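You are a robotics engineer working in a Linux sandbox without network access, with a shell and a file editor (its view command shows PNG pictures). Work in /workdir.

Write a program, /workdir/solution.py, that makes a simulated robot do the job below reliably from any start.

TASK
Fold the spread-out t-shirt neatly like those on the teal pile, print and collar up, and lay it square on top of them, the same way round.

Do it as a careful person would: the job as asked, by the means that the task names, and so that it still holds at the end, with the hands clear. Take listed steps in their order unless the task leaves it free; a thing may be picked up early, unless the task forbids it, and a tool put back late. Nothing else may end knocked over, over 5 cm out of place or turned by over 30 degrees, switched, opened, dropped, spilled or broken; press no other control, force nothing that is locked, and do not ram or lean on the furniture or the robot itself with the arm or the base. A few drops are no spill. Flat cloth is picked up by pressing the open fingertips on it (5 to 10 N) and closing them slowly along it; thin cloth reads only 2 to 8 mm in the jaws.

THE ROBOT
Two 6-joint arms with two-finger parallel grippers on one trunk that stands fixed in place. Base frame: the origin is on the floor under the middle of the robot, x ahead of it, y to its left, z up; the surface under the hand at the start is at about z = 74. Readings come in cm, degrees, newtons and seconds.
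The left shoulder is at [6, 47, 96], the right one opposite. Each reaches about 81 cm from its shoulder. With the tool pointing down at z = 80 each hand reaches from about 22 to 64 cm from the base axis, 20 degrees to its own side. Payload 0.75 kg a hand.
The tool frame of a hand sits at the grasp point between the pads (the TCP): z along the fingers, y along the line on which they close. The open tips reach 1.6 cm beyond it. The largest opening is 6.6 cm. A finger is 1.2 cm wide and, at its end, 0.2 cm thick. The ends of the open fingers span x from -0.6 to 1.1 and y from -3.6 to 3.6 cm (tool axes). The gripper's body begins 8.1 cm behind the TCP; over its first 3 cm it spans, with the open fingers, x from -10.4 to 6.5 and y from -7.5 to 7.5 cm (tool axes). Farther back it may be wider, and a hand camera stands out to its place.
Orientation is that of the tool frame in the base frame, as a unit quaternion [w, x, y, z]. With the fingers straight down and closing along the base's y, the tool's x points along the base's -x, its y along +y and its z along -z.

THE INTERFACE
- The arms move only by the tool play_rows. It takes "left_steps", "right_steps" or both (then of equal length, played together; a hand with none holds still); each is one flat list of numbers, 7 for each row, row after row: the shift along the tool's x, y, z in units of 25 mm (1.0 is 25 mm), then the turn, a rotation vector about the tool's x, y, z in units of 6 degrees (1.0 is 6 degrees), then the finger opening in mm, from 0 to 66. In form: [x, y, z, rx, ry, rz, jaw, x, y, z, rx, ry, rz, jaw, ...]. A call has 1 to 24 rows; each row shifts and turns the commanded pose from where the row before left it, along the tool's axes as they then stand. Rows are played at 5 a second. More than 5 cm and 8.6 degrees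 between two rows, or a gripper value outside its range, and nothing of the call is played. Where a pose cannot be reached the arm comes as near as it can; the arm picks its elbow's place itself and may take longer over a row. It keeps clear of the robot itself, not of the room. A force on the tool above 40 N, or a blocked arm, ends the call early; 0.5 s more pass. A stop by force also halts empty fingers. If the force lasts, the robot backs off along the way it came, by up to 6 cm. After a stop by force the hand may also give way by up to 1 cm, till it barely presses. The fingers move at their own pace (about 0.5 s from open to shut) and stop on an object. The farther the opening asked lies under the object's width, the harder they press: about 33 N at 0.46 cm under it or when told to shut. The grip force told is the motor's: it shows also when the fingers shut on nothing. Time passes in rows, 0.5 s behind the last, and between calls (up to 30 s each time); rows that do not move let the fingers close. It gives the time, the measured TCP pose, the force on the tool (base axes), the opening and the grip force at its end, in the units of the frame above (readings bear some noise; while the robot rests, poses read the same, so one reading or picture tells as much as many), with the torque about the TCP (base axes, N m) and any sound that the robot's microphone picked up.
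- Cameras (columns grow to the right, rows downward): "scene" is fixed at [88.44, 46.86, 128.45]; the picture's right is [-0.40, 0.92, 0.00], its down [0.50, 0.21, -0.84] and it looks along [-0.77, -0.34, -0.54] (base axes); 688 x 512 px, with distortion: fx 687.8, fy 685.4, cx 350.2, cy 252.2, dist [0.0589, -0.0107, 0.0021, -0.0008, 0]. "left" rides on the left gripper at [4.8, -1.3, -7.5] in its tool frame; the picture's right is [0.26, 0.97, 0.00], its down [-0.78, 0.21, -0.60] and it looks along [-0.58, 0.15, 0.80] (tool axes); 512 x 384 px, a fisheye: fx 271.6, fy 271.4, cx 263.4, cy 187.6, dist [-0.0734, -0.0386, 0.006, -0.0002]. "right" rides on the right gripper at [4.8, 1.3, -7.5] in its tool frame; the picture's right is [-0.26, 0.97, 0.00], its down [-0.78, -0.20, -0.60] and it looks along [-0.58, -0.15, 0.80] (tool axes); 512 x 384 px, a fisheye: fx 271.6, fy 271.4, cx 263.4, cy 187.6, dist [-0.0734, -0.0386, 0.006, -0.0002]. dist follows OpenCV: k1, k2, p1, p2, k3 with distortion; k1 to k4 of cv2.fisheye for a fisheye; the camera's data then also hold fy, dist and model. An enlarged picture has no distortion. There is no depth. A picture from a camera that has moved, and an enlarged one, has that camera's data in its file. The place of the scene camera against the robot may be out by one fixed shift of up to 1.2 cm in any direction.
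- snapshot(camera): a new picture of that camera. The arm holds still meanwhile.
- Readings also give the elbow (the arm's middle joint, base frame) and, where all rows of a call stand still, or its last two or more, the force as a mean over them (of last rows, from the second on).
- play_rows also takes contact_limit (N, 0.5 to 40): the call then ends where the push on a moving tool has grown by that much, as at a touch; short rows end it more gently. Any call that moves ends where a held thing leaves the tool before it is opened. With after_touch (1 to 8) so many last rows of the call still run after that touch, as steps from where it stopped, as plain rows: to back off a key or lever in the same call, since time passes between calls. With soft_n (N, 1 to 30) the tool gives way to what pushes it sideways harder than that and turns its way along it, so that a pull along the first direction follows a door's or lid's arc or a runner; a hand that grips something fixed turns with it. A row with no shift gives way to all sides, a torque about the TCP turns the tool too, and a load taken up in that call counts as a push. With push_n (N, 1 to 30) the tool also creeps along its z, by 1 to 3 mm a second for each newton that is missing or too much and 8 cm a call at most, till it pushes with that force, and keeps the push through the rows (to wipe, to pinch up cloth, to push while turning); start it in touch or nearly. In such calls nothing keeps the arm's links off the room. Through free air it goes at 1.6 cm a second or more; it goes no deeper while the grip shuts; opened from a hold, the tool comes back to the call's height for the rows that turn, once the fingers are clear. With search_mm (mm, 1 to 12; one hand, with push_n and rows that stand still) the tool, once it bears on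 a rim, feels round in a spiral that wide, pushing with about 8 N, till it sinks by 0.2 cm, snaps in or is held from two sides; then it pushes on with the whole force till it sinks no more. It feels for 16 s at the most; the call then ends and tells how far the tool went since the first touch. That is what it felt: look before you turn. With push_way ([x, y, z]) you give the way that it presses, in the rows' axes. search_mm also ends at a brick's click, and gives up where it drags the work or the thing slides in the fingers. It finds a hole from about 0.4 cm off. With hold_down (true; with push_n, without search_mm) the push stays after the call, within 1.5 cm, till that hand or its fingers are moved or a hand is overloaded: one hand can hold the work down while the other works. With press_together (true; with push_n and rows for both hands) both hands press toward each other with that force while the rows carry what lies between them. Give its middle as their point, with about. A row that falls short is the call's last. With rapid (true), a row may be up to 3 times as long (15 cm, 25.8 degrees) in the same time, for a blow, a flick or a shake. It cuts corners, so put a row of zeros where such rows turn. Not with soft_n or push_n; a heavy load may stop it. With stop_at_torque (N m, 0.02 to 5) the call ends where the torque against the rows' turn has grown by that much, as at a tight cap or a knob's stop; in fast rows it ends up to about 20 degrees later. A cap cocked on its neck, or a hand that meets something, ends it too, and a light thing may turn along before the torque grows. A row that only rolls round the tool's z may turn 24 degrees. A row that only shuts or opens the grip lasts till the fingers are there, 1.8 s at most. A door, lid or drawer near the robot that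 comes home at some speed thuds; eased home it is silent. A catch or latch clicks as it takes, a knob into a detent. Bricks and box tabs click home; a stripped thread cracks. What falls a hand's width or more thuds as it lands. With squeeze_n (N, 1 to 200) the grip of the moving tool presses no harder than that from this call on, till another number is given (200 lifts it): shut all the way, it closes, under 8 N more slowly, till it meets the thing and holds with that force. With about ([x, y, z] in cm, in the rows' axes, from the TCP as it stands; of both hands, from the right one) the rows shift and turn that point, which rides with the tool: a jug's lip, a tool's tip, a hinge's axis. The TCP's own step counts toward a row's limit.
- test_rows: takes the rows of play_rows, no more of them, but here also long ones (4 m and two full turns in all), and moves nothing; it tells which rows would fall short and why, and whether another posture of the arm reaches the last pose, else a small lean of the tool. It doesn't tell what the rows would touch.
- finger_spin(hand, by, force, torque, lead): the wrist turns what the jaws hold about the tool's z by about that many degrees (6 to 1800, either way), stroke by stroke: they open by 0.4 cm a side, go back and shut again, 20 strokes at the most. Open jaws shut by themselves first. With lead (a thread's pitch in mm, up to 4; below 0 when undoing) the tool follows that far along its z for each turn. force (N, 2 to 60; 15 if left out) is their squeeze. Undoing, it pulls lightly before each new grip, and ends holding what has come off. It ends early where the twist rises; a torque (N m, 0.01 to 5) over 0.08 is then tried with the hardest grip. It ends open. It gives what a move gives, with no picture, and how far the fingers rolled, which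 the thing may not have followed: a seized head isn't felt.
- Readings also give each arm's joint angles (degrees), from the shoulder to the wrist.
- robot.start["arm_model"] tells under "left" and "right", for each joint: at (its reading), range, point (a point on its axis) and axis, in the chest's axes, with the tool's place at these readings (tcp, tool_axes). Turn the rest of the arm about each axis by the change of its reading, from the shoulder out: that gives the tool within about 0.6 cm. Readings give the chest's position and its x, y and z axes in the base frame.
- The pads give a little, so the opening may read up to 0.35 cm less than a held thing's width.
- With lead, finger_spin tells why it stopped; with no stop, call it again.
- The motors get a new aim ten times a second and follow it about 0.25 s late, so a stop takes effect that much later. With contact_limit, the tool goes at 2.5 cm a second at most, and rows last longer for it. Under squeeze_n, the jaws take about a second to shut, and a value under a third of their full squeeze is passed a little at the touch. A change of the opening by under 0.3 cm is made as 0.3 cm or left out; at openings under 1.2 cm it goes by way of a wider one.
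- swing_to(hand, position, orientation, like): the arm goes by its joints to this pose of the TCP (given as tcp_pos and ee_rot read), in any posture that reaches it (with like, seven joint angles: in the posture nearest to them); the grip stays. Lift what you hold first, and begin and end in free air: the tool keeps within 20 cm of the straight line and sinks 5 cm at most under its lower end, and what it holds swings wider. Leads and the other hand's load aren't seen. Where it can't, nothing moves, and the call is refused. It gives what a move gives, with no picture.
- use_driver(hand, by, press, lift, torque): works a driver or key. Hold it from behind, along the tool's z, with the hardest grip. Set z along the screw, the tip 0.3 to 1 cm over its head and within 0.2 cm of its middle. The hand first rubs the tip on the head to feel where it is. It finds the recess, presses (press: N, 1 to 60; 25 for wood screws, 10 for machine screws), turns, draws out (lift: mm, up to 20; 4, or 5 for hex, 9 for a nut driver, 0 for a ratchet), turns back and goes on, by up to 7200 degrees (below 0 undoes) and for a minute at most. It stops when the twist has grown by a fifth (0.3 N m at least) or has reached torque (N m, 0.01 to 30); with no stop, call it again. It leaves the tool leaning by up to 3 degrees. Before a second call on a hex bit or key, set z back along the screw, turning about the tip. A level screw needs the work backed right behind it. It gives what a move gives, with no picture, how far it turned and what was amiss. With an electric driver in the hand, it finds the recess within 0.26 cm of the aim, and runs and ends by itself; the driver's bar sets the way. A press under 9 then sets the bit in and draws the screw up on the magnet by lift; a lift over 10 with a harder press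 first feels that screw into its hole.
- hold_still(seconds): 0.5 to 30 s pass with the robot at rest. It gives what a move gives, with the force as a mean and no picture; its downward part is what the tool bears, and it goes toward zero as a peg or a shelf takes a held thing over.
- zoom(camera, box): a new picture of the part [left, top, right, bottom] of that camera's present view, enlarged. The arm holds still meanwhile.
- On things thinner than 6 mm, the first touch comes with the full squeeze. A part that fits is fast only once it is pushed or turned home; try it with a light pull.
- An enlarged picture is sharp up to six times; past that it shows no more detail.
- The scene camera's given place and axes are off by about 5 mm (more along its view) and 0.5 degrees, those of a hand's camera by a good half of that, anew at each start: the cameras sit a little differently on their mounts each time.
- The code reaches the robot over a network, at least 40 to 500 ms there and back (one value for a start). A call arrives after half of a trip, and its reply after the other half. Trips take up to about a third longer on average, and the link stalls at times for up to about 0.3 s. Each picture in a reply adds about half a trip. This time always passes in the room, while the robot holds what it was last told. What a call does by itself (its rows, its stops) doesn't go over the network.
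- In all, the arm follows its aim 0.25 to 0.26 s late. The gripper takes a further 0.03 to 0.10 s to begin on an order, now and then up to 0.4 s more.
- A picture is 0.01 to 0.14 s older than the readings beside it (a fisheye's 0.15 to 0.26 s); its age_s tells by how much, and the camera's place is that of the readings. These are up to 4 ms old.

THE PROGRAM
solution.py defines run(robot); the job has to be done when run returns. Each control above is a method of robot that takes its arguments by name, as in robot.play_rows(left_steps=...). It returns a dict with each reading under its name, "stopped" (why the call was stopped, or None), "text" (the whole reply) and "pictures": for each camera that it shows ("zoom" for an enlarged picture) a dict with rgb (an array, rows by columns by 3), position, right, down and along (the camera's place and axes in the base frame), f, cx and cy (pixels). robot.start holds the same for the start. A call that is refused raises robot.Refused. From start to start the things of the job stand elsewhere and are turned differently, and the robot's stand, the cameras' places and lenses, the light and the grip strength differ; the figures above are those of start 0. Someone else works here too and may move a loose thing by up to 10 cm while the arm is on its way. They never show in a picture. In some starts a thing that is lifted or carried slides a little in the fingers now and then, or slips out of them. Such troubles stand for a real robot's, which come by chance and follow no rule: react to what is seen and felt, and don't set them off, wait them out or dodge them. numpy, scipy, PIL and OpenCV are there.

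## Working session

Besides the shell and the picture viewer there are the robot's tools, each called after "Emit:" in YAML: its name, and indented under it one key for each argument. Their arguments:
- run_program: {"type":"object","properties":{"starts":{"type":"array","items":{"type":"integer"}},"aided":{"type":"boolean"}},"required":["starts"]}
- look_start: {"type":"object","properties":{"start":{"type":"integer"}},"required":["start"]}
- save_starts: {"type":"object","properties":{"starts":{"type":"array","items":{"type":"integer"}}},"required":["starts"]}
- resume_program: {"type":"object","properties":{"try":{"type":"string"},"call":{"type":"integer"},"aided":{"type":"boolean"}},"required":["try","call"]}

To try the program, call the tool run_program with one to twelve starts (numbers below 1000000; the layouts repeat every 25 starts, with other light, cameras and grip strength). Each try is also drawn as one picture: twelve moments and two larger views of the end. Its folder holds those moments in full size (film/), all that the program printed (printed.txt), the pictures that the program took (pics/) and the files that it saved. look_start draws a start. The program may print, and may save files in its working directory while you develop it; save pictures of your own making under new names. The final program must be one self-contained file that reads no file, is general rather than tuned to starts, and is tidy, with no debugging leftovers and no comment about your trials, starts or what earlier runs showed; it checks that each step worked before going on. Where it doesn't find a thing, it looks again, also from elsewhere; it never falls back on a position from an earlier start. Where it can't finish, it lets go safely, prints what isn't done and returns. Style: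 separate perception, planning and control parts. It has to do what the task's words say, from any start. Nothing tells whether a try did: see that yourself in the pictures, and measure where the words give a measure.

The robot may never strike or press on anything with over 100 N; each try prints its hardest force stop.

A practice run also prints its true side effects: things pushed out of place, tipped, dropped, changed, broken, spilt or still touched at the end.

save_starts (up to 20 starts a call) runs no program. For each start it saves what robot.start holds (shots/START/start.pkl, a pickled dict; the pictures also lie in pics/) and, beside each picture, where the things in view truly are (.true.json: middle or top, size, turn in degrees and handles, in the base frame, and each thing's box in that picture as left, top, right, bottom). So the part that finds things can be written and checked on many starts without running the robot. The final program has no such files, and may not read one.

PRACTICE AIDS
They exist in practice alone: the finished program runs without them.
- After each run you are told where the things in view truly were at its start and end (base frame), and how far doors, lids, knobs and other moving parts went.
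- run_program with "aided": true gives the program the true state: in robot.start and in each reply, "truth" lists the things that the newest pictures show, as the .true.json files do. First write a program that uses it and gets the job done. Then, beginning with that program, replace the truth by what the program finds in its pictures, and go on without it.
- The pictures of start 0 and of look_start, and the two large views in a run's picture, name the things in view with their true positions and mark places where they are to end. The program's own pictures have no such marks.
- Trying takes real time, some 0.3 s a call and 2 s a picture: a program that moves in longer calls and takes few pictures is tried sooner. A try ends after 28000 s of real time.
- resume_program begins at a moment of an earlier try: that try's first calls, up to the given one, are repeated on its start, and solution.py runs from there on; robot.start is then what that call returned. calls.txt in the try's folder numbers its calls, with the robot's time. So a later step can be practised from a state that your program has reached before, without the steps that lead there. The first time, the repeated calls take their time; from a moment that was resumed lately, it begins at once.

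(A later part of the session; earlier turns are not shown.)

```bash
cd /workdir && ls && cat mk.sh && cat dev/v22.py && wc -l src/*.py && grep -E "ONPILE|PARCEL|STACK|>>" runs/029_start*/log.txt | head -80
```

```text
__pycache__
dev
main.py
mk.sh
pics
runs
shots
solution.py
src
src_018
src_019
src_021
start0
#!/bin/sh
# mk.sh [final | extra-file]
cd /workdir
cat src/a_head.py src/b_perception.py src/c_planning.py src/d_control.py src/e_job.py > main.py
if [ "$1" = final ]; then cp main.py solution.py; else cat main.py src/z_debug.py $1 > solution.py; fi
python3 -m pyflakes main.py 2>/dev/null; python3 -m py_compile solution.py; awk 'length>120{print FILENAME": "FNR": long"}' main.py

_run2 = run
def run(robot):
    x = robot.start['left_tcp_pos'][0]
    if min(abs(x - k) for k in (33.24, 42.73, 41.87, 34.11, 35.39, 40.51)) < .06: FoldAcross.ROLL = 15.5
    log('VARIANT', FoldAcross.ROLL)
    _run2(robot)
  152 src/a_head.py
  389 src/b_perception.py
  264 src/c_planning.py
  156 src/d_control.py
  169 src/e_job.py
   90 src/z_debug.py
 1220 total
runs/029_start25/log.txt:   PARCEL at [40.4  0.3] yaw -2.7 L=22.3 W=17.2 out=0.9 print=60
runs/029_start25/log.txt:   PARCEL at [40.4  0.3] yaw -2.7 L=22.3 W=17.2 out=inf print=0
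runs/029_start25/log.txt:   ONPILE centre [-1.3 -0.6] corners [[-10.9, -8.3, 79.7], [-10.7, 8.2, 80.0], [9.6, -10.0, 79.3], [10.1, 8.2, 79.3]] neck [10.5 -0.5] top 81.7 open 0.28 pile [38.1, -22.5, 77.1] -89.0
runs/029_start25/log.txt:   STACK out 1.3 print 59 [9.3 0.1]
runs/029_start25/log.txt:   PARCEL at [40.4  0.3] yaw -2.7 L=22.3 W=17.2 out=inf print=0
runs/029_start26/log.txt:   PARCEL at [40.3 -1.6] yaw -5.2 L=21.6 W=16.9 out=0.8 print=57
runs/029_start26/log.txt:   PARCEL at [40.3 -1.6] yaw -5.2 L=21.6 W=16.9 out=inf print=0
runs/029_start26/log.txt:   ONPILE centre [-1.2 -0.2] corners [[-10.4, 8.0, 80.7], [-10.3, -8.3, 80.7], [9.4, -9.7, 79.2], [10.1, 7.0, 79.2]] neck [10.5 -0.2] top 81.7 open 0.27 pile [33.1, -27.5, 77.1] -89.0
runs/029_start26/log.txt:   STACK out 1.3 print 44 [ 9.3 -0. ]
runs/029_start26/log.txt:   PARCEL at [40.3 -1.6] yaw -5.2 L=21.6 W=16.9 out=inf print=0
runs/029_start27/log.txt:   PARCEL at [39.8 -1.9] yaw 3.2 L=22.0 W=17.4 out=2.0 print=60
runs/029_start27/log.txt:   PARCEL at [39.8 -1.9] yaw 3.2 L=22.0 W=17.4 out=inf print=0
runs/029_start27/log.txt:   ONPILE centre [-1.6  0.1] corners [[-10.5, 7.8, 80.0], [-10.4, -8.7, 80.1], [9.1, 9.1, 79.2], [10.0, -8.8, 80.0]] neck [10.2 -0.4] top 82.1 open 0.28 pile [33.1, -27.5, 77.1] -89.0
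runs/029_start27/log.txt:   STACK out 1.5 print 54 [ 9.3 -0. ]
runs/029_start27/log.txt:   PARCEL at [39.8 -1.9] yaw 3.2 L=22.0 W=17.4 out=inf print=0
runs/029_start28/log.txt:   PARCEL at [40.8 -2.3] yaw -3.9 L=21.5 W=16.5 out=1.0 print=58
runs/029_start28/log.txt:   PARCEL at [40.8 -2.3] yaw -3.9 L=21.5 W=16.5 out=inf print=0
runs/029_start28/log.txt:   ONPILE centre [-0.7 -0.6] corners [[-10.2, -8.8, 80.3], [-9.9, 7.8, 80.1], [10.1, -9.3, 79.5], [10.6, 8.0, 79.8]] neck [10.7 -0.5] top 81.8 open 0.26 pile [32.9, -27.5, 77.1] -89.0
runs/029_start28/log.txt:   STACK out 1.3 print 51 [ 9.9 -0.5]
runs/029_start28/log.txt:   PARCEL at [40.8 -2.3] yaw -3.9 L=21.5 W=16.5 out=inf print=0
runs/029_start29/log.txt:   PARCEL at [41.1 -0.4] yaw -2.2 L=22.9 W=18.4 out=0.9 print=63
runs/029_start29/log.txt:   PARCEL at [41.1 -0.4] yaw -2.2 L=22.9 W=18.4 out=0.5 print=0
runs/029_start29/log.txt:   ONPILE centre [-1.6 -0.1] corners [[-11.1, -9.1, 80.5], [-10.8, 8.5, 79.4], [8.8, 9.9, 78.7], [9.9, -9.6, 79.4]] neck [10.5 -1. ] top 81.4 open 0.3 pile [37.9, -22.5, 77.1] -89.0
runs/029_start29/log.txt:   STACK out 1.2 print 51 [ 9.5 -0.2]
runs/029_start29/log.txt:   PARCEL at [41.1 -0.4] yaw -2.2 L=22.9 W=18.4 out=0.5 print=0
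runs/029_start30/log.txt:   PARCEL at [40.3 -1.5] yaw -2.4 L=21.8 W=17.0 out=1.0 print=62
runs/029_start30/log.txt:   PARCEL at [40.3 -1.5] yaw -2.4 L=21.8 W=17.0 out=inf print=0
runs/029_start30/log.txt:   ONPILE centre [-1.4 -0.7] corners [[-11.1, -8.8, 80.5], [-10.1, 8.2, 79.5], [9.9, -9.5, 79.9], [10.0, 7.4, 79.1]] neck [10.4 -1.3] top 81.6 open 0.27 pile [33.1, -27.5, 77.1] -89.0
runs/029_start30/log.txt:   STACK out 1.7 print 51 [ 9.2 -0.4]
runs/029_start30/log.txt:   PARCEL at [40.3 -1.5] yaw -2.4 L=21.8 W=17.0 out=inf print=0
runs/029_start31/log.txt:   PARCEL at [40.7  0.1] yaw -3.2 L=22.4 W=17.6 out=1.9 print=62
runs/029_start31/log.txt:   PARCEL at [40.7  0.1] yaw -3.2 L=22.4 W=17.6 out=1.0 print=0
runs/029_start31/log.txt:   ONPILE centre [-1.3 -0.5] corners [[-11.1, 8.1, 80.4], [-10.6, -9.4, 79.5], [9.0, 10.0, 79.2], [10.7, -9.3, 79.5]] neck [10.4  0.4] top 81.4 open 0.3 pile [38.1, -22.5, 77.1] -89.0
runs/029_start31/log.txt:   STACK out 1.1 print 56 [ 9.8 -0.3]
runs/029_start31/log.txt:   PARCEL at [40.7  0.1] yaw -3.2 L=22.4 W=17.6 out=1.0 print=0
runs/029_start32/log.txt:   PARCEL at [42.5  3.8] yaw -1.9 L=22.0 W=17.6 out=0.8 print=71
runs/029_start32/log.txt:   PARCEL at [42.5  3.8] yaw -1.9 L=22.0 W=17.6 out=inf print=0
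runs/029_start32/log.txt:   ONPILE centre [-1.7 -0.6] corners [[-11.1, 8.0, 79.5], [-11.0, -9.1, 80.7], [9.3, 8.7, 78.6], [10.0, -9.2, 79.4]] neck [10.2 -1.1] top 81.5 open 0.28 pile [33.1, -27.5, 77.1] -89.0
runs/029_start32/log.txt:   STACK out 1.1 print 63 [ 9.  -0.9]
runs/029_start32/log.txt:   PARCEL at [42.5  3.8] yaw -1.9 L=22.0 W=17.6 out=inf print=0
runs/029_start33/log.txt:   PARCEL at [40.8 -2.4] yaw -0.8 L=22.9 W=17.4 out=0.7 print=62
runs/029_start33/log.txt:   PARCEL at [40.8 -2.4] yaw -0.8 L=22.9 W=17.4 out=inf print=0
runs/029_start33/log.txt:   ONPILE centre [-1.4  0.5] corners [[-10.9, 8.6, 80.6], [-10.7, -8.8, 80.6], [10.0, 9.6, 79.0], [10.7, -8.1, 79.5]] neck [10.8  1.3] top 81.4 open 0.28 pile [32.8, -27.5, 77.1] -89.0
runs/029_start33/log.txt:   STACK out 1.4 print 45 [9.6 1.1]
runs/029_start33/log.txt:   PARCEL at [40.8 -2.4] yaw -0.8 L=22.9 W=17.4 out=inf print=0
runs/029_start34/log.txt:   PARCEL at [40.6 -1.1] yaw 0.0 L=22.9 W=18.3 out=0.7 print=64
runs/029_start34/log.txt:   PARCEL at [40.6 -1.1] yaw 0.0 L=22.9 W=18.3 out=inf print=0
runs/029_start34/log.txt:   ONPILE centre [-1.3 -1. ] corners [[-10.8, -9.6, 78.5], [-9.5, 8.8, 80.3], [9.5, -10.8, 79.9], [10.2, 7.6, 78.8]] neck [11.1 -1.6] top 81.7 open 0.29 pile [38.1, -22.5, 77.1] -89.0
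runs/029_start34/log.txt:   STACK out 2.2 print 51 [9.5 0.1]
runs/029_start34/log.txt:   PARCEL at [40.6 -1.1] yaw 0.0 L=22.9 W=18.3 out=inf print=0
runs/029_start35/log.txt:   PARCEL at [40.  0.] yaw 2.1 L=21.7 W=17.1 out=1.0 print=60
runs/029_start35/log.txt:   PARCEL at [40.  0.] yaw 2.1 L=21.7 W=17.1 out=inf print=0
runs/029_start35/log.txt:   ONPILE centre [-1.5 -0.3] corners [[-11.0, -8.1, 81.3], [-10.0, 8.6, 80.2], [8.6, -10.3, 79.9], [9.5, 8.1, 79.0]] neck [10.1 -1.8] top 81.8 open 0.27 pile [33.1, -27.5, 77.1] -89.0
runs/029_start35/log.txt:   STACK out 1.6 print 48 [ 9.  -0.4]
runs/029_start35/log.txt:   PARCEL at [40.  0.] yaw 2.1 L=21.7 W=17.1 out=inf print=0
runs/029_start36/log.txt:   PARCEL at [42.7 -0.2] yaw -11.6 L=22.3 W=17.9 out=0.8 print=64
runs/029_start36/log.txt:   PARCEL at [42.7 -0.2] yaw -11.6 L=22.3 W=17.9 out=inf print=0
runs/029_start36/log.txt:   ONPILE centre [-1.7 -0.4] corners [[-11.2, -9.4, 80.3], [-10.5, 8.9, 79.9], [9.6, -9.6, 79.8], [10.1, 8.1, 79.3]] neck [10.  -0.4] top 81.5 open 0.29 pile [33.1, -27.5, 77.1] -89.0
runs/029_start36/log.txt:   STACK out 1.4 print 51 [9.9 0.4]
runs/029_start36/log.txt:   PARCEL at [42.7 -0.2] yaw -11.6 L=22.3 W=17.9 out=inf print=0
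```

```bash
cd /workdir && cat src/a_head.py src/b_perception.py
```

```text
"""Fold a spread-out t-shirt like those on the pile and lay it square on top of them.

Lengths are in cm, angles in degrees and jaw openings in mm. A hand's pose is that of its fingertips.
"""
import copy
import re
from collections import namedtuple

import cv2
import numpy as np
from scipy.ndimage import map_coordinates
from scipy.spatial.transform import Rotation

HANDS = ("left", "right")
CAMERAS = HANDS + ("scene",)
TABLE = 74.0
UP = np.array([0.0, 0.0, 1.0])
LEFT, RIGHT = 1, -1
OPEN = 66

Pose = namedtuple("Pose", "tip rot jaw")


class Unfinished(Exception):
    """The job cannot be taken further."""


# ---------------------------------------------------------------- geometry

def unit(vector):
    return np.asarray(vector, float) / max(np.linalg.norm(vector), 1e-9)


def heading(yaw):
    return np.array([np.cos(np.radians(yaw)), np.sin(np.radians(yaw)), 0.0])


def yaw_of(vector):
    return np.degrees(np.arctan2(vector[1], vector[0]))


def wrap(angle, period=360):
    return (angle + period / 2) % period - period / 2


def turn(degrees):
    """Rotation matrix of a rotation vector."""
    return Rotation.from_rotvec(np.radians(degrees)).as_matrix()


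def turn_between(first, second):
    """Rotation vector, in the first one's axes, that leads to the second."""
    return np.degrees(Rotation.from_matrix(first.T @ second).as_rotvec())


def tool(yaw):
    """Fingers straight down, closing across the given heading."""
    return turn(UP * yaw) @ np.diag([-1.0, 1.0, -1.0])


def at_height(point, z):
    return np.array([point[0], point[1], z], float)


class Frame:
    """Axes on the table: u runs from hem to collar and v to the left of it."""

    def __init__(self, origin, yaw):
        self.origin, self.yaw = at_height(origin, 0), yaw
        self.u, self.v = heading(yaw), heading(yaw + 90)

    def __call__(self, u, v, z=TABLE):
        return self.origin + u * self.u + v * self.v + z * UP

    def local(self, points):
        offset = np.asarray(points)[..., :2] - self.origin[:2]
        return np.stack([offset @ self.u[:2], offset @ self.v[:2]], -1)

    def toward(self, other, share, pivot=0):
        """The frame part of the way to another, turning about its point (pivot, 0)."""
        yaw = self.yaw + share * wrap(other.yaw - self.yaw)
        return Frame((1 - share) * self(pivot, 0) + share * other(pivot, 0) - pivot * heading(yaw), yaw)


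# ---------------------------------------------------------------- arm model

SHOULDER = {"left": np.array([6.0, 47.0, 96.0]), "right": np.array([6.0, -47.0, 96.0])}
UPPER_ARM, FOREARM, WRIST_TO_TIP, TCP_TO_TIP = 30.6, 30.0, 21.6, 1.6


def bearing(hand, point):
    return yaw_of(point - SHOULDER[hand])


def elbow_and_wrist(hand, tip, rot):
    wrist = tip - WRIST_TO_TIP * rot[:, 2]
    span = wrist - SHOULDER[hand]
    length = np.linalg.norm(span)
    cosine = (UPPER_ARM ** 2 + length ** 2 - FOREARM ** 2) / (2 * UPPER_ARM * length)
    slope = np.arccos(span[2] / length) - np.arccos(min(cosine, 1))
    return SHOULDER[hand] + UPPER_ARM * (heading(yaw_of(span)) * np.sin(slope) + UP * np.cos(slope)), wrist


def reachable(hand, tip, rot):
    """Whether shoulder and elbow stay short of their stops."""
    elbow, wrist = elbow_and_wrist(hand, tip, rot)
    return np.linalg.norm(wrist - SHOULDER[hand]) < 59.6 and elbow[2] - SHOULDER[hand][2] > 6.6


def lean(hand, tip, rot, axis=None, depth=0.0):
    """Lean the tool outward about a level axis as little as it takes to reach the tip and `depth` below it."""
    tangent = heading(bearing(hand, tip) - 90)
    axis = tangent if axis is None else axis * np.sign(axis @ tangent)
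    for angle in range(60):
        leaning = turn(axis * angle) @ rot
        if reachable(hand, tip, leaning) and reachable(hand, tip - depth * UP, leaning):
            break
    return leaning


def tilt(rot):
    return np.degrees(np.arccos(np.clip(-rot[2, 2], -1, 1)))


def error_basis(hand, tip, rot, point):
    """Turn and shift of a point on the hand per degree of each joint's offset and per cm of the shoulder's."""
    shoulder = SHOULDER[hand]
    elbow, wrist = elbow_and_wrist(hand, tip, rot)
    forward = heading(bearing(hand, wrist))
    across, forearm = np.cross(UP, forward), unit(wrist - elbow)
    joints = [(UP, shoulder), (across, shoulder), (forward, shoulder), (across, elbow),
              (forearm, wrist), (unit(np.cross(forearm, rot[:, 2])), wrist), (rot[:, 2], wrist)]
    columns = [np.r_[axis, np.radians(1) * np.cross(axis, point - centre)] for axis, centre in joints]
    return np.c_[np.array(columns).T, np.eye(6)[:, 3:]]


class Calibration:
    """How far the arms and the cameras truly lie from where they are read."""

    ARM = np.array([1, 1, .3, 1, 2, 2, 3, .3, .3, .3])
    MOUNT = np.array([.3, .3, .3, .25, .25, .25])
    SPREAD = {"left": np.r_[ARM, MOUNT], "right": np.r_[ARM, MOUNT], "scene": np.array([.5, .5, .5, 1, 1, 1])}

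    def __init__(self):
        self.values = {camera: np.zeros(len(spread)) for camera, spread in self.SPREAD.items()}

    def shifted(self, hand, tip, rot, sign):
        """The true pose of a read one (sign 1), or the reading of a true one (sign -1)."""
        error = sign * error_basis(hand, tip, rot, tip) @ self.values[hand][:len(self.ARM)]
        return tip + error[3:], turn(error[:3]) @ rot


# ---------------------------------------------------------------- perception

class View:
    """One picture: where it shows cloth or bare table, and the rays along the border between them."""

    TEAL, BRIGHT, TABLE_COLOUR = 0.14, 70, (208, 200, 186)

    def __init__(self, camera, picture, hand_pose=None):
        self.camera = camera
        self.position = np.array(picture["position"], float)
        left, _, right = np.linalg.svd(np.array([picture["right"], picture["down"], picture["along"]], float).T)
        self.axes = left @ right
        self.lens = np.array([[picture["f"], 0, picture["cx"]],
                              [0, picture.get("fy", picture["f"]), picture["cy"]], [0, 0, 1.0]])
        self.distortion = np.array(picture.get("dist", [0] * 5), float)
        self.fisheye = picture.get("model") == "fisheye"
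        self.basis = np.eye(6)
        if hand_pose:
            self.basis = np.c_[error_basis(camera, *hand_pose, self.position), np.kron(np.eye(2), hand_pose[1])]

        red, green, blue = self._balanced(picture["rgb"]).transpose(2, 0, 1)
        teal = np.minimum(green - red, 1.5 * (blue - red)) / (green + red + 20)
        cloth = cv2.morphologyEx((teal > self.TEAL).astype(np.uint8), cv2.MORPH_OPEN, np.ones((3, 3), np.uint8))
        contours = [c for c in cv2.findContours(cloth, cv2.RETR_EXTERNAL, cv2.CHAIN_APPROX_NONE)[0] if len(c) > 30]
        filled = cv2.drawContours(np.zeros_like(cloth), contours, -1, 1, cv2.FILLED) > 0
        self.labels = np.where(filled, 1.0, -1.0 * (green > self.BRIGHT)).astype(np.float32)
        self.printed = (filled & (cloth == 0) & (green > self.BRIGHT)).astype(np.float32)
        self.border = self._rays(self._border_pixels(contours, filled, teal, green))

    def _balanced(self, rgb):
        """The picture without its camera's grain, cast and gain. The table is the brightest large thing in it."""
        rgb = cv2.GaussianBlur(rgb.astype(np.float32), (0, 0), 0.8)
        low, high = np.percentile(rgb[..., 0], (90, 98))
        table = np.median(rgb[(rgb[..., 0] >= low) & (rgb[..., 0] <= high)], 0)
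        return rgb * np.float32(self.TABLE_COLOUR / np.maximum(table, 1))

    def _border_pixels(self, contours, filled, teal, green):
        """Sub-pixel points of the cloth's outline, except where the dark robot or the picture's rim makes it."""
        def sample(image, pixels):
            return map_coordinates(image, pixels.T[::-1], order=1, mode="nearest")

        pixels = np.concatenate([c[::2, 0] for c in contours] + [np.zeros((0, 2))])
        slope_y, slope_x = np.gradient(cv2.GaussianBlur(filled.astype(np.float32), (0, 0), 2))
        out = -np.c_[sample(slope_x, pixels), sample(slope_y, pixels)]
        out /= np.linalg.norm(out, axis=1)[:, None] + 1e-9
        beyond = sample(green, pixels + 3.5 * out)
        good = (beyond > np.maximum(sample(green, pixels - 3 * out), self.BRIGHT))
        good &= sample(teal, pixels + 4 * out) < self.TEAL / 2
        good &= (pixels > 4).all(1) & (pixels < np.array(filled.shape[::-1]) - 5).all(1)
        if self.fisheye:
            good &= np.linalg.norm(pixels - self.lens[:2, 2], axis=1) < 0.9 * self.lens[0, 0]
        inner, outer = sample(teal, pixels), sample(teal, pixels + 1.5 * out)
        step = np.clip(1.5 * (inner - self.TEAL) / np.maximum(inner - outer, 1e-3), -1, 2)
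        return (pixels + out * step[:, None])[good]

    def _rays(self, pixels):
        if not len(pixels):
            return np.zeros((0, 3))
        undistort = cv2.fisheye.undistortPoints if self.fisheye else cv2.undistortPoints
        flat = undistort(pixels.reshape(-1, 1, 2), self.lens, self.distortion).reshape(-1, 2)
        rays = np.c_[flat, np.ones(len(flat))] @ self.axes.T
        rays /= np.linalg.norm(rays, axis=1)[:, None]
        return rays[rays[:, 2] < -0.3]

    def correction(self, calibration):
        """The camera's true place and the turn that puts its rays right."""
        error = self.basis @ calibration.values[self.camera]
        return self.position + error[3:], turn(error[:3])

    def sample(self, image, points, calibration):
        """Values of an image at points of the room; 0 where they are out of view."""
        position, twist = self.correction(calibration)
        local = (points - position) @ twist @ self.axes
        in_view = local[:, 2] > np.linalg.norm(local, axis=1) * (0.55 if self.fisheye else 0.75)
        local[~in_view] = UP
        project = cv2.fisheye.projectPoints if self.fisheye else cv2.projectPoints
        pixels = project(local.reshape(-1, 1, 3), np.zeros(3), np.zeros(3), self.lens, self.distortion)[0]
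        return in_view * map_coordinates(image, pixels.reshape(-1, 2).T[::-1], order=1)


def polygon_distance(points, polygon):
    """Distance from a polygon's outline, negative inside."""
    edges = np.roll(polygon, -1, 0) - polygon
    dx, dy = points[:, :1] - polygon[:, 0], points[:, 1:] - polygon[:, 1]
    along = np.clip((dx * edges[:, 0] + dy * edges[:, 1]) / (edges ** 2).sum(1), 0, 1)
    distance = np.sqrt(((dx - along * edges[:, 0]) ** 2 + (dy - along * edges[:, 1]) ** 2).min(1))
    crossings = ((dy < 0) != (dy < edges[:, 1])) & ((dx * edges[:, 1] < dy * edges[:, 0]) == (edges[:, 1] > 0))
    return np.where(crossings.sum(1) % 2, -distance, distance)


class Garment:
    """A t-shirt's outline on the table, cut off along the folds that it has."""

    HALF = np.array([(0, 16.65), (26.5, 16.65), (24.6, 20.6), (34, 26),
                     (41.1, 13.8), (44.2, 6.6), (45.1, 5.4), (43.9, 3)])
    PATTERN = np.vstack([HALF, [(43.5, 0)], HALF[::-1] * [1, -1]])
    HEM_CORNER, SLEEVE_CORNER, LENGTH = HALF[0], HALF[3], HALF[:, 0].max()
    X, Y, YAW, SIZE, HEIGHT = range(5)
    SIDE, END = {LEFT: [5, 6], RIGHT: [7, 8]}, [9, 10]
    THIN, NO_FOLD = 0.3, 99

    def __init__(self):
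        self.values = np.array([0, 0, 0, 1, self.THIN] + [self.NO_FOLD] * 4 + [-self.NO_FOLD] * 2, float)
        self.prior = self.values.copy()
        self.spread = np.array([20, 20, 30, 0.03] + [0] * 7, float)

    def expect(self, index, value, spread):
        """Set values, and how far a fit may take them from there."""
        self.values[index] = self.prior[index] = value
        self.spread[index] = spread
        return self

    def place(self, frame):
        return self.expect([self.X, self.Y, self.YAW], [*frame.origin[:2], frame.yaw], [20, 20, 30])

    def keep_shape(self, slack):
        """Take the measured shape as known, but for this much slack in the folds."""
        folds = [index for index in self.SIDE[LEFT] + self.SIDE[RIGHT] + self.END if self.spread[index]]
        self.expect(folds, self.values[folds], slack)
        return self.expect([self.SIZE, self.HEIGHT], self.values[[self.SIZE, self.HEIGHT]], 0)

    def copy(self):
        return copy.deepcopy(self)

    @property
    def frame(self):
        return Frame(self.values[:2], self.values[self.YAW])

    @property
    def size(self):
        return self.values[self.SIZE]

    @property
    def length(self):
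        return self.LENGTH * self.size

    @property
    def top(self):
        return TABLE + self.values[self.HEIGHT]

    @property
    def start(self):
        """Where the outline begins along u: at the hem, or at the fold across."""
        return max(self.values[self.END].mean(), 0)

    @property
    def middle(self):
        return self.frame((self.start + self.length) / 2, 0)

    def is_folded(self, side):
        return self.values[self.SIDE[side]].max() < self.NO_FOLD / 2

    def fold_line(self, side, u):
        """Distance from the centre line to the fold on one side."""
        first, last = self.values[self.SIDE[side]]
        return first + (last - first) * (u - self.start) / (self.length - self.start)

    def box(self):
        """With both sides folded: a frame in the middle of the end opposite the collar, the length and the width."""
        ends = [self.frame(u, (self.fold_line(LEFT, u) - self.fold_line(RIGHT, u)) / 2)
                for u in (self.start, self.length)]
        width = self.values[self.SIDE[LEFT] + self.SIDE[RIGHT]].sum() / 2
        return Frame(ends[0], yaw_of(ends[1] - ends[0])), self.length - self.start, width

    def distance(self, points):
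        """Distance from the outline, negative inside."""
        local = self.frame.local(points)
        u, v = local.T
        left, right = self.values[self.END]
        return np.max([polygon_distance(local, self.PATTERN * self.size), v - self.fold_line(LEFT, u),
                       -v - self.fold_line(RIGHT, u), (left + right) / 2 + (left - right) * v / 20 - u], 0)

    def miss(self, origins, rays):
        """How far rays pass outside the garment, given its thickness."""
        left, right = (self.values[self.HEIGHT] if self.is_folded(side) else self.THIN for side in (LEFT, RIGHT))
        height = np.where(self.frame.local(strike(origins, rays, TABLE))[:, 1] > 0, left, right)
        return np.min([self.distance(strike(origins, rays, TABLE + share * height)) for share in (0.2, 0.85)], 0)

    def outline(self, step=1.0):
        """Evenly spaced points of the outline."""
        corners = np.vstack([self.PATTERN, self.PATTERN[:1]]) * self.size
        run = np.r_[0, np.cumsum(np.linalg.norm(np.diff(corners, axis=0), axis=1))]
        u, v = (np.interp(np.arange(0, run[-1], step), run, axis) for axis in corners.T)
        u = np.maximum(u, self.start)
        v = np.clip(v, -self.fold_line(RIGHT, u), self.fold_line(LEFT, u))
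        cells = np.unique(np.round(np.c_[u, v] / step), axis=0, return_index=True)[1]
        return np.array([self.frame(u[i], v[i]) for i in cells])


def strike(origins, rays, z):
    """Where rays meet a level."""
    return origins + rays * ((z - origins[:, 2]) / rays[:, 2])[:, None]


class Sight:
    """Pictures of one state of the table, taken together."""

    XS, YS = np.arange(5.0, 100), np.arange(-65.0, 75)
    GRID = np.stack(np.meshgrid(XS, YS, [TABLE], indexing="ij"), -1).reshape(-1, 3)

    def __init__(self, views, calibration):
        self.views, self.calibration = views, calibration

    def around(self, point, radius):
        """The same pictures, with only the border that lies near a point."""
        views = [copy.copy(view) for view in self.views]
        for view in views:
            origins, rays = Sight([view], self.calibration).rays()
            view.border = view.border[np.linalg.norm(strike(origins, rays, TABLE) - point, axis=1) < radius]
        return Sight(views, self.calibration)

    def rays(self):
        origins, rays = [], []
        for view in self.views:
            position, twist = view.correction(self.calibration)
            origins.append(np.tile(position, (len(view.border), 1)))
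            rays.append(view.border @ twist.T)
        return np.concatenate(origins), np.concatenate(rays)

    def cloth_at(self, points):
        """1 where the pictures show cloth, -1 where they show none, 0 where they don't tell."""
        votes = np.array([view.sample(view.labels, points, self.calibration) for view in self.views])
        return votes.sum(0) / np.maximum(np.abs(votes).sum(0), 1)

    def cover(self, garment):
        """Area of cloth less area of bare table within a garment's outline."""
        return self.cloth_at(self.GRID[garment.distance(self.GRID) < 0]).sum()

    def print_on(self, garment):
        """Area and middle of the print that shows on top of a garment, from the picture with the best view of it."""
        cells = self.GRID[garment.distance(self.GRID) < -1.5] + UP * (garment.top - TABLE)

        def quality(view):
            seen = np.abs(view.sample(view.labels, cells, self.calibration)).mean()
            return seen ** 4 * unit(view.position - cells.mean(0))[2]

        view = max(self.views, key=quality)
        printed = view.sample(view.printed, cells, self.calibration)
        return printed.sum(), printed @ cells / max(printed.sum(), 1e-9)

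    def search(self, garment, turns, radius=np.inf, others=()):
        """Move a garment to where it covers most cloth and least table, within a radius of where it was."""
        cloth = self.cloth_at(self.GRID)
        for other in others:
            cloth[other.distance(self.GRID) < 1] = -1
        cloth = cloth.reshape(len(self.XS), -1)
        allowed = np.linalg.norm(self.GRID - garment.middle, axis=1) < radius
        span = np.arange(-36.0, 37)
        patch = np.stack(np.meshgrid(span, span, indexing="ij"), -1).reshape(-1, 2)
        pivot, trial, found = (garment.start + garment.length) / 2, garment.copy(), []
        for yaw in garment.frame.yaw + np.asarray(turns):
            inside = trial.place(Frame(-pivot * heading(yaw), yaw)).distance(patch) < 0
            score = cv2.filter2D(cloth, -1, inside.reshape(len(span), -1) * 1.0, borderType=cv2.BORDER_CONSTANT)
            score = np.where(allowed, score.ravel(), -np.inf)
            found.append((score.max(), yaw, score.argmax()))
        _, yaw, cell = max(found)
        garment.place(Frame(self.GRID[cell] - pivot * heading(yaw), yaw))

    def fit(self, garments, calibrate=False, scales=(3, 2, 2, 1.3, 1.3, .8, .8, .5, .5, .4, .4)):
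        """Fit outlines, and the calibration if asked, to the border rays. Returns how many rays agree."""
        cameras = list(self.calibration.values) if calibrate else []
        for scale in scales:
            origins, rays = self.rays()
            misses = np.array([garment.miss(origins, rays) for garment in garments])
            owner, miss = misses.argmin(0), misses.min(0)
            reach = (TABLE - origins[:, 2]) / rays[:, 2]
            slopes, pulls, spreads, normal = [], [], [], np.zeros((len(miss), 2))
            for number, garment in enumerate(garments):
                mine = (owner == number) & (miss < 12)
                slope = np.zeros((len(miss), len(garment.values)))
                for index in np.flatnonzero(garment.spread):
                    trial = garment.copy()
                    trial.values[index] += 1e-4
                    slope[mine, index] = (trial.miss(origins[mine], rays[mine]) - miss[mine]) / 1e-4
                normal -= slope[:, :2]
                slopes.append(slope)
                pulls.append(garment.prior - garment.values)
                spreads.append(garment.spread)
            shift = np.c_[normal, -(normal * rays[:, :2]).sum(1) / rays[:, 2]]
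            by_pose = np.c_[np.radians(1) * reach[:, None] * np.cross(rays, shift), shift]
            parts = np.split(by_pose, np.cumsum([len(view.border) for view in self.views])[:-1])
            for camera in cameras:
                values = self.calibration.values[camera]
                slopes.append(np.vstack([part @ view.basis if view.camera == camera
                                         else np.zeros((len(part), len(values)))
                                         for part, view in zip(parts, self.views)]))
                pulls.append(-values)
                spreads.append(Calibration.SPREAD[camera])
            slope, pull, spread = np.hstack(slopes), np.concatenate(pulls), np.concatenate(spreads)
            stiffness = 1 / np.maximum(spread, 1e-6) ** 2
            weight = 0.3 * (45 / np.maximum(reach, 35)) ** 2 / (scale ** 2 + miss ** 2) / (1 + (miss / scale / 3) ** 2)
            step = np.linalg.solve(slope.T @ (slope * weight[:, None]) + np.diag(stiffness),
                                   stiffness * pull - slope.T @ (weight * miss))
            for values in [g.values for g in garments] + [self.calibration.values[c] for c in cameras]:
                values += step[:len(values)]
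                step = step[len(values):]
        return np.exp(-(miss / 0.4) ** 2).sum()

    def border_of(self, garment, others=()):
        """Border points that belong to a garment, and how far outside its outline each lies."""
        origins, rays = self.rays()
        miss = garment.miss(origins, rays)
        mine = miss < np.min([np.full(len(miss), 12.0)] + [other.miss(origins, rays) for other in others], 0)
        return strike(origins, rays, (TABLE + garment.top) / 2)[mine], miss[mine]

    def edge(self, frame, u, side, expected):
        """How far to one side the cloth reaches at a place along a frame."""
        vs = np.arange(4, expected + 2, 0.1)
        cloth = self.cloth_at(np.array([frame(u, side * v, TABLE + Garment.THIN) for v in vs]))
        bare = np.flatnonzero(cloth < 0)
        return vs[bare[0]] if len(bare) else expected

    def agreement(self, garments):
        """Share of the border near the garments that runs along their outlines; a print's border doesn't count."""
        origins, rays = self.rays()
        misses = np.array([garment.miss(origins, rays) for garment in garments])
        miss = misses.min(0)
        in_print = np.array([garment.start > 0 for garment in garments])[misses.argmin(0)] & (miss < -1.5)
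        return (np.sum(np.abs(miss) < 1.5) + 10) / (np.sum((miss < 12) & ~in_print) + 10)

    def protrusion(self, garment, others=()):
        """How far cloth sticks out of a garment's outline."""
        miss = np.sort(self.border_of(garment, others)[1])
        return miss[-8] if len(miss) > 8 else np.inf

    def support(self, garment, others=()):
        """Share of a garment's outline that the pictures bear out."""
        points, miss = self.border_of(garment, others)
        points = points[np.abs(miss) < 1, :2]
        if not len(points):
            return 0.0
        gaps = np.linalg.norm(garment.outline()[:, None, :2] - points, axis=2).min(1)
        return np.mean(gaps < 1.5 + garment.values[Garment.HEIGHT] / 4)


def folded(size, width, length, height):
    """Outline of a fully folded shirt of about these measures."""
    garment = Garment().expect(Garment.SIZE, size, 0).expect(Garment.HEIGHT, height, 0.4 * height)
    garment.expect(Garment.SIDE[LEFT] + Garment.SIDE[RIGHT], width / 2, 1.5)
    return garment.expect(Garment.END, garment.length - length, 2)


def find_spread_shirt(sight):
    """Find the spread shirt and calibrate the arms and cameras on its outline."""
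    shirt = Garment()
    sight.search(shirt, range(-180, 180, 5))
    sight.fit([shirt], calibrate=True, scales=(6, 6, 4, 4, 3, 3, 2, 2, 1.3, 1.3, .8, .8, .5, .5))
    return shirt


def find_pile(sight, shirt):
    """Find the pile, and which way round it lies: the collar takes up one end, so the print lies nearer the other."""
    pile = folded(shirt.size, 0.42 * shirt.length, 0.5 * shirt.length, 4)
    sight.search(pile, range(-90, 90, 6), others=[shirt])
    pivot = (pile.start + pile.length) / 2
    trials = [pile.copy().place(Frame(pile.middle - pivot * heading(yaw), yaw))
              for yaw in wrap(pile.frame.yaw + np.arange(0, 360, 90))]

    def merit(trial):
        agreeing = sight.fit([shirt.copy(), trial])
        _, length, width = trial.box()
        area, middle = sight.print_on(trial)
        return length > width, area > 10 and (trial.middle - middle) @ trial.frame.u > 0.5, agreeing

    return max(trials, key=merit)


def find_again(sight, shirt, pile):
    """Find shirt and pile near where they should be."""
    shirt, pile = shirt.copy(), pile.copy()
    sight.search(shirt, range(-24, 25, 4), 15, others=[pile])
    sight.search(pile, range(-18, 19, 6), 12, others=[shirt])
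    sight.fit([shirt, pile])
    return shirt, pile


def find_hem(sight, strip):
    """Put a strip's outline on its hem end, which alone lies on the table; unchanged if that isn't seen."""
    seen = strip.copy().keep_shape(0.7)
    agreeing = sight.around(strip.frame(0, 0), 14).fit([seen])
    return seen if agreeing > 30 and np.linalg.norm(seen.frame(0, 0) - strip.frame(0, 0)) < 6 else strip


def measure_stack(sight, pile, thickness=3.5):
    """With the shirt on the pile: how far it overhangs, and the area and middle of its print."""
    stack = pile.copy().expect(Garment.HEIGHT, pile.values[Garment.HEIGHT] + thickness, 0)
    return sight.protrusion(stack), *sight.print_on(stack)
```

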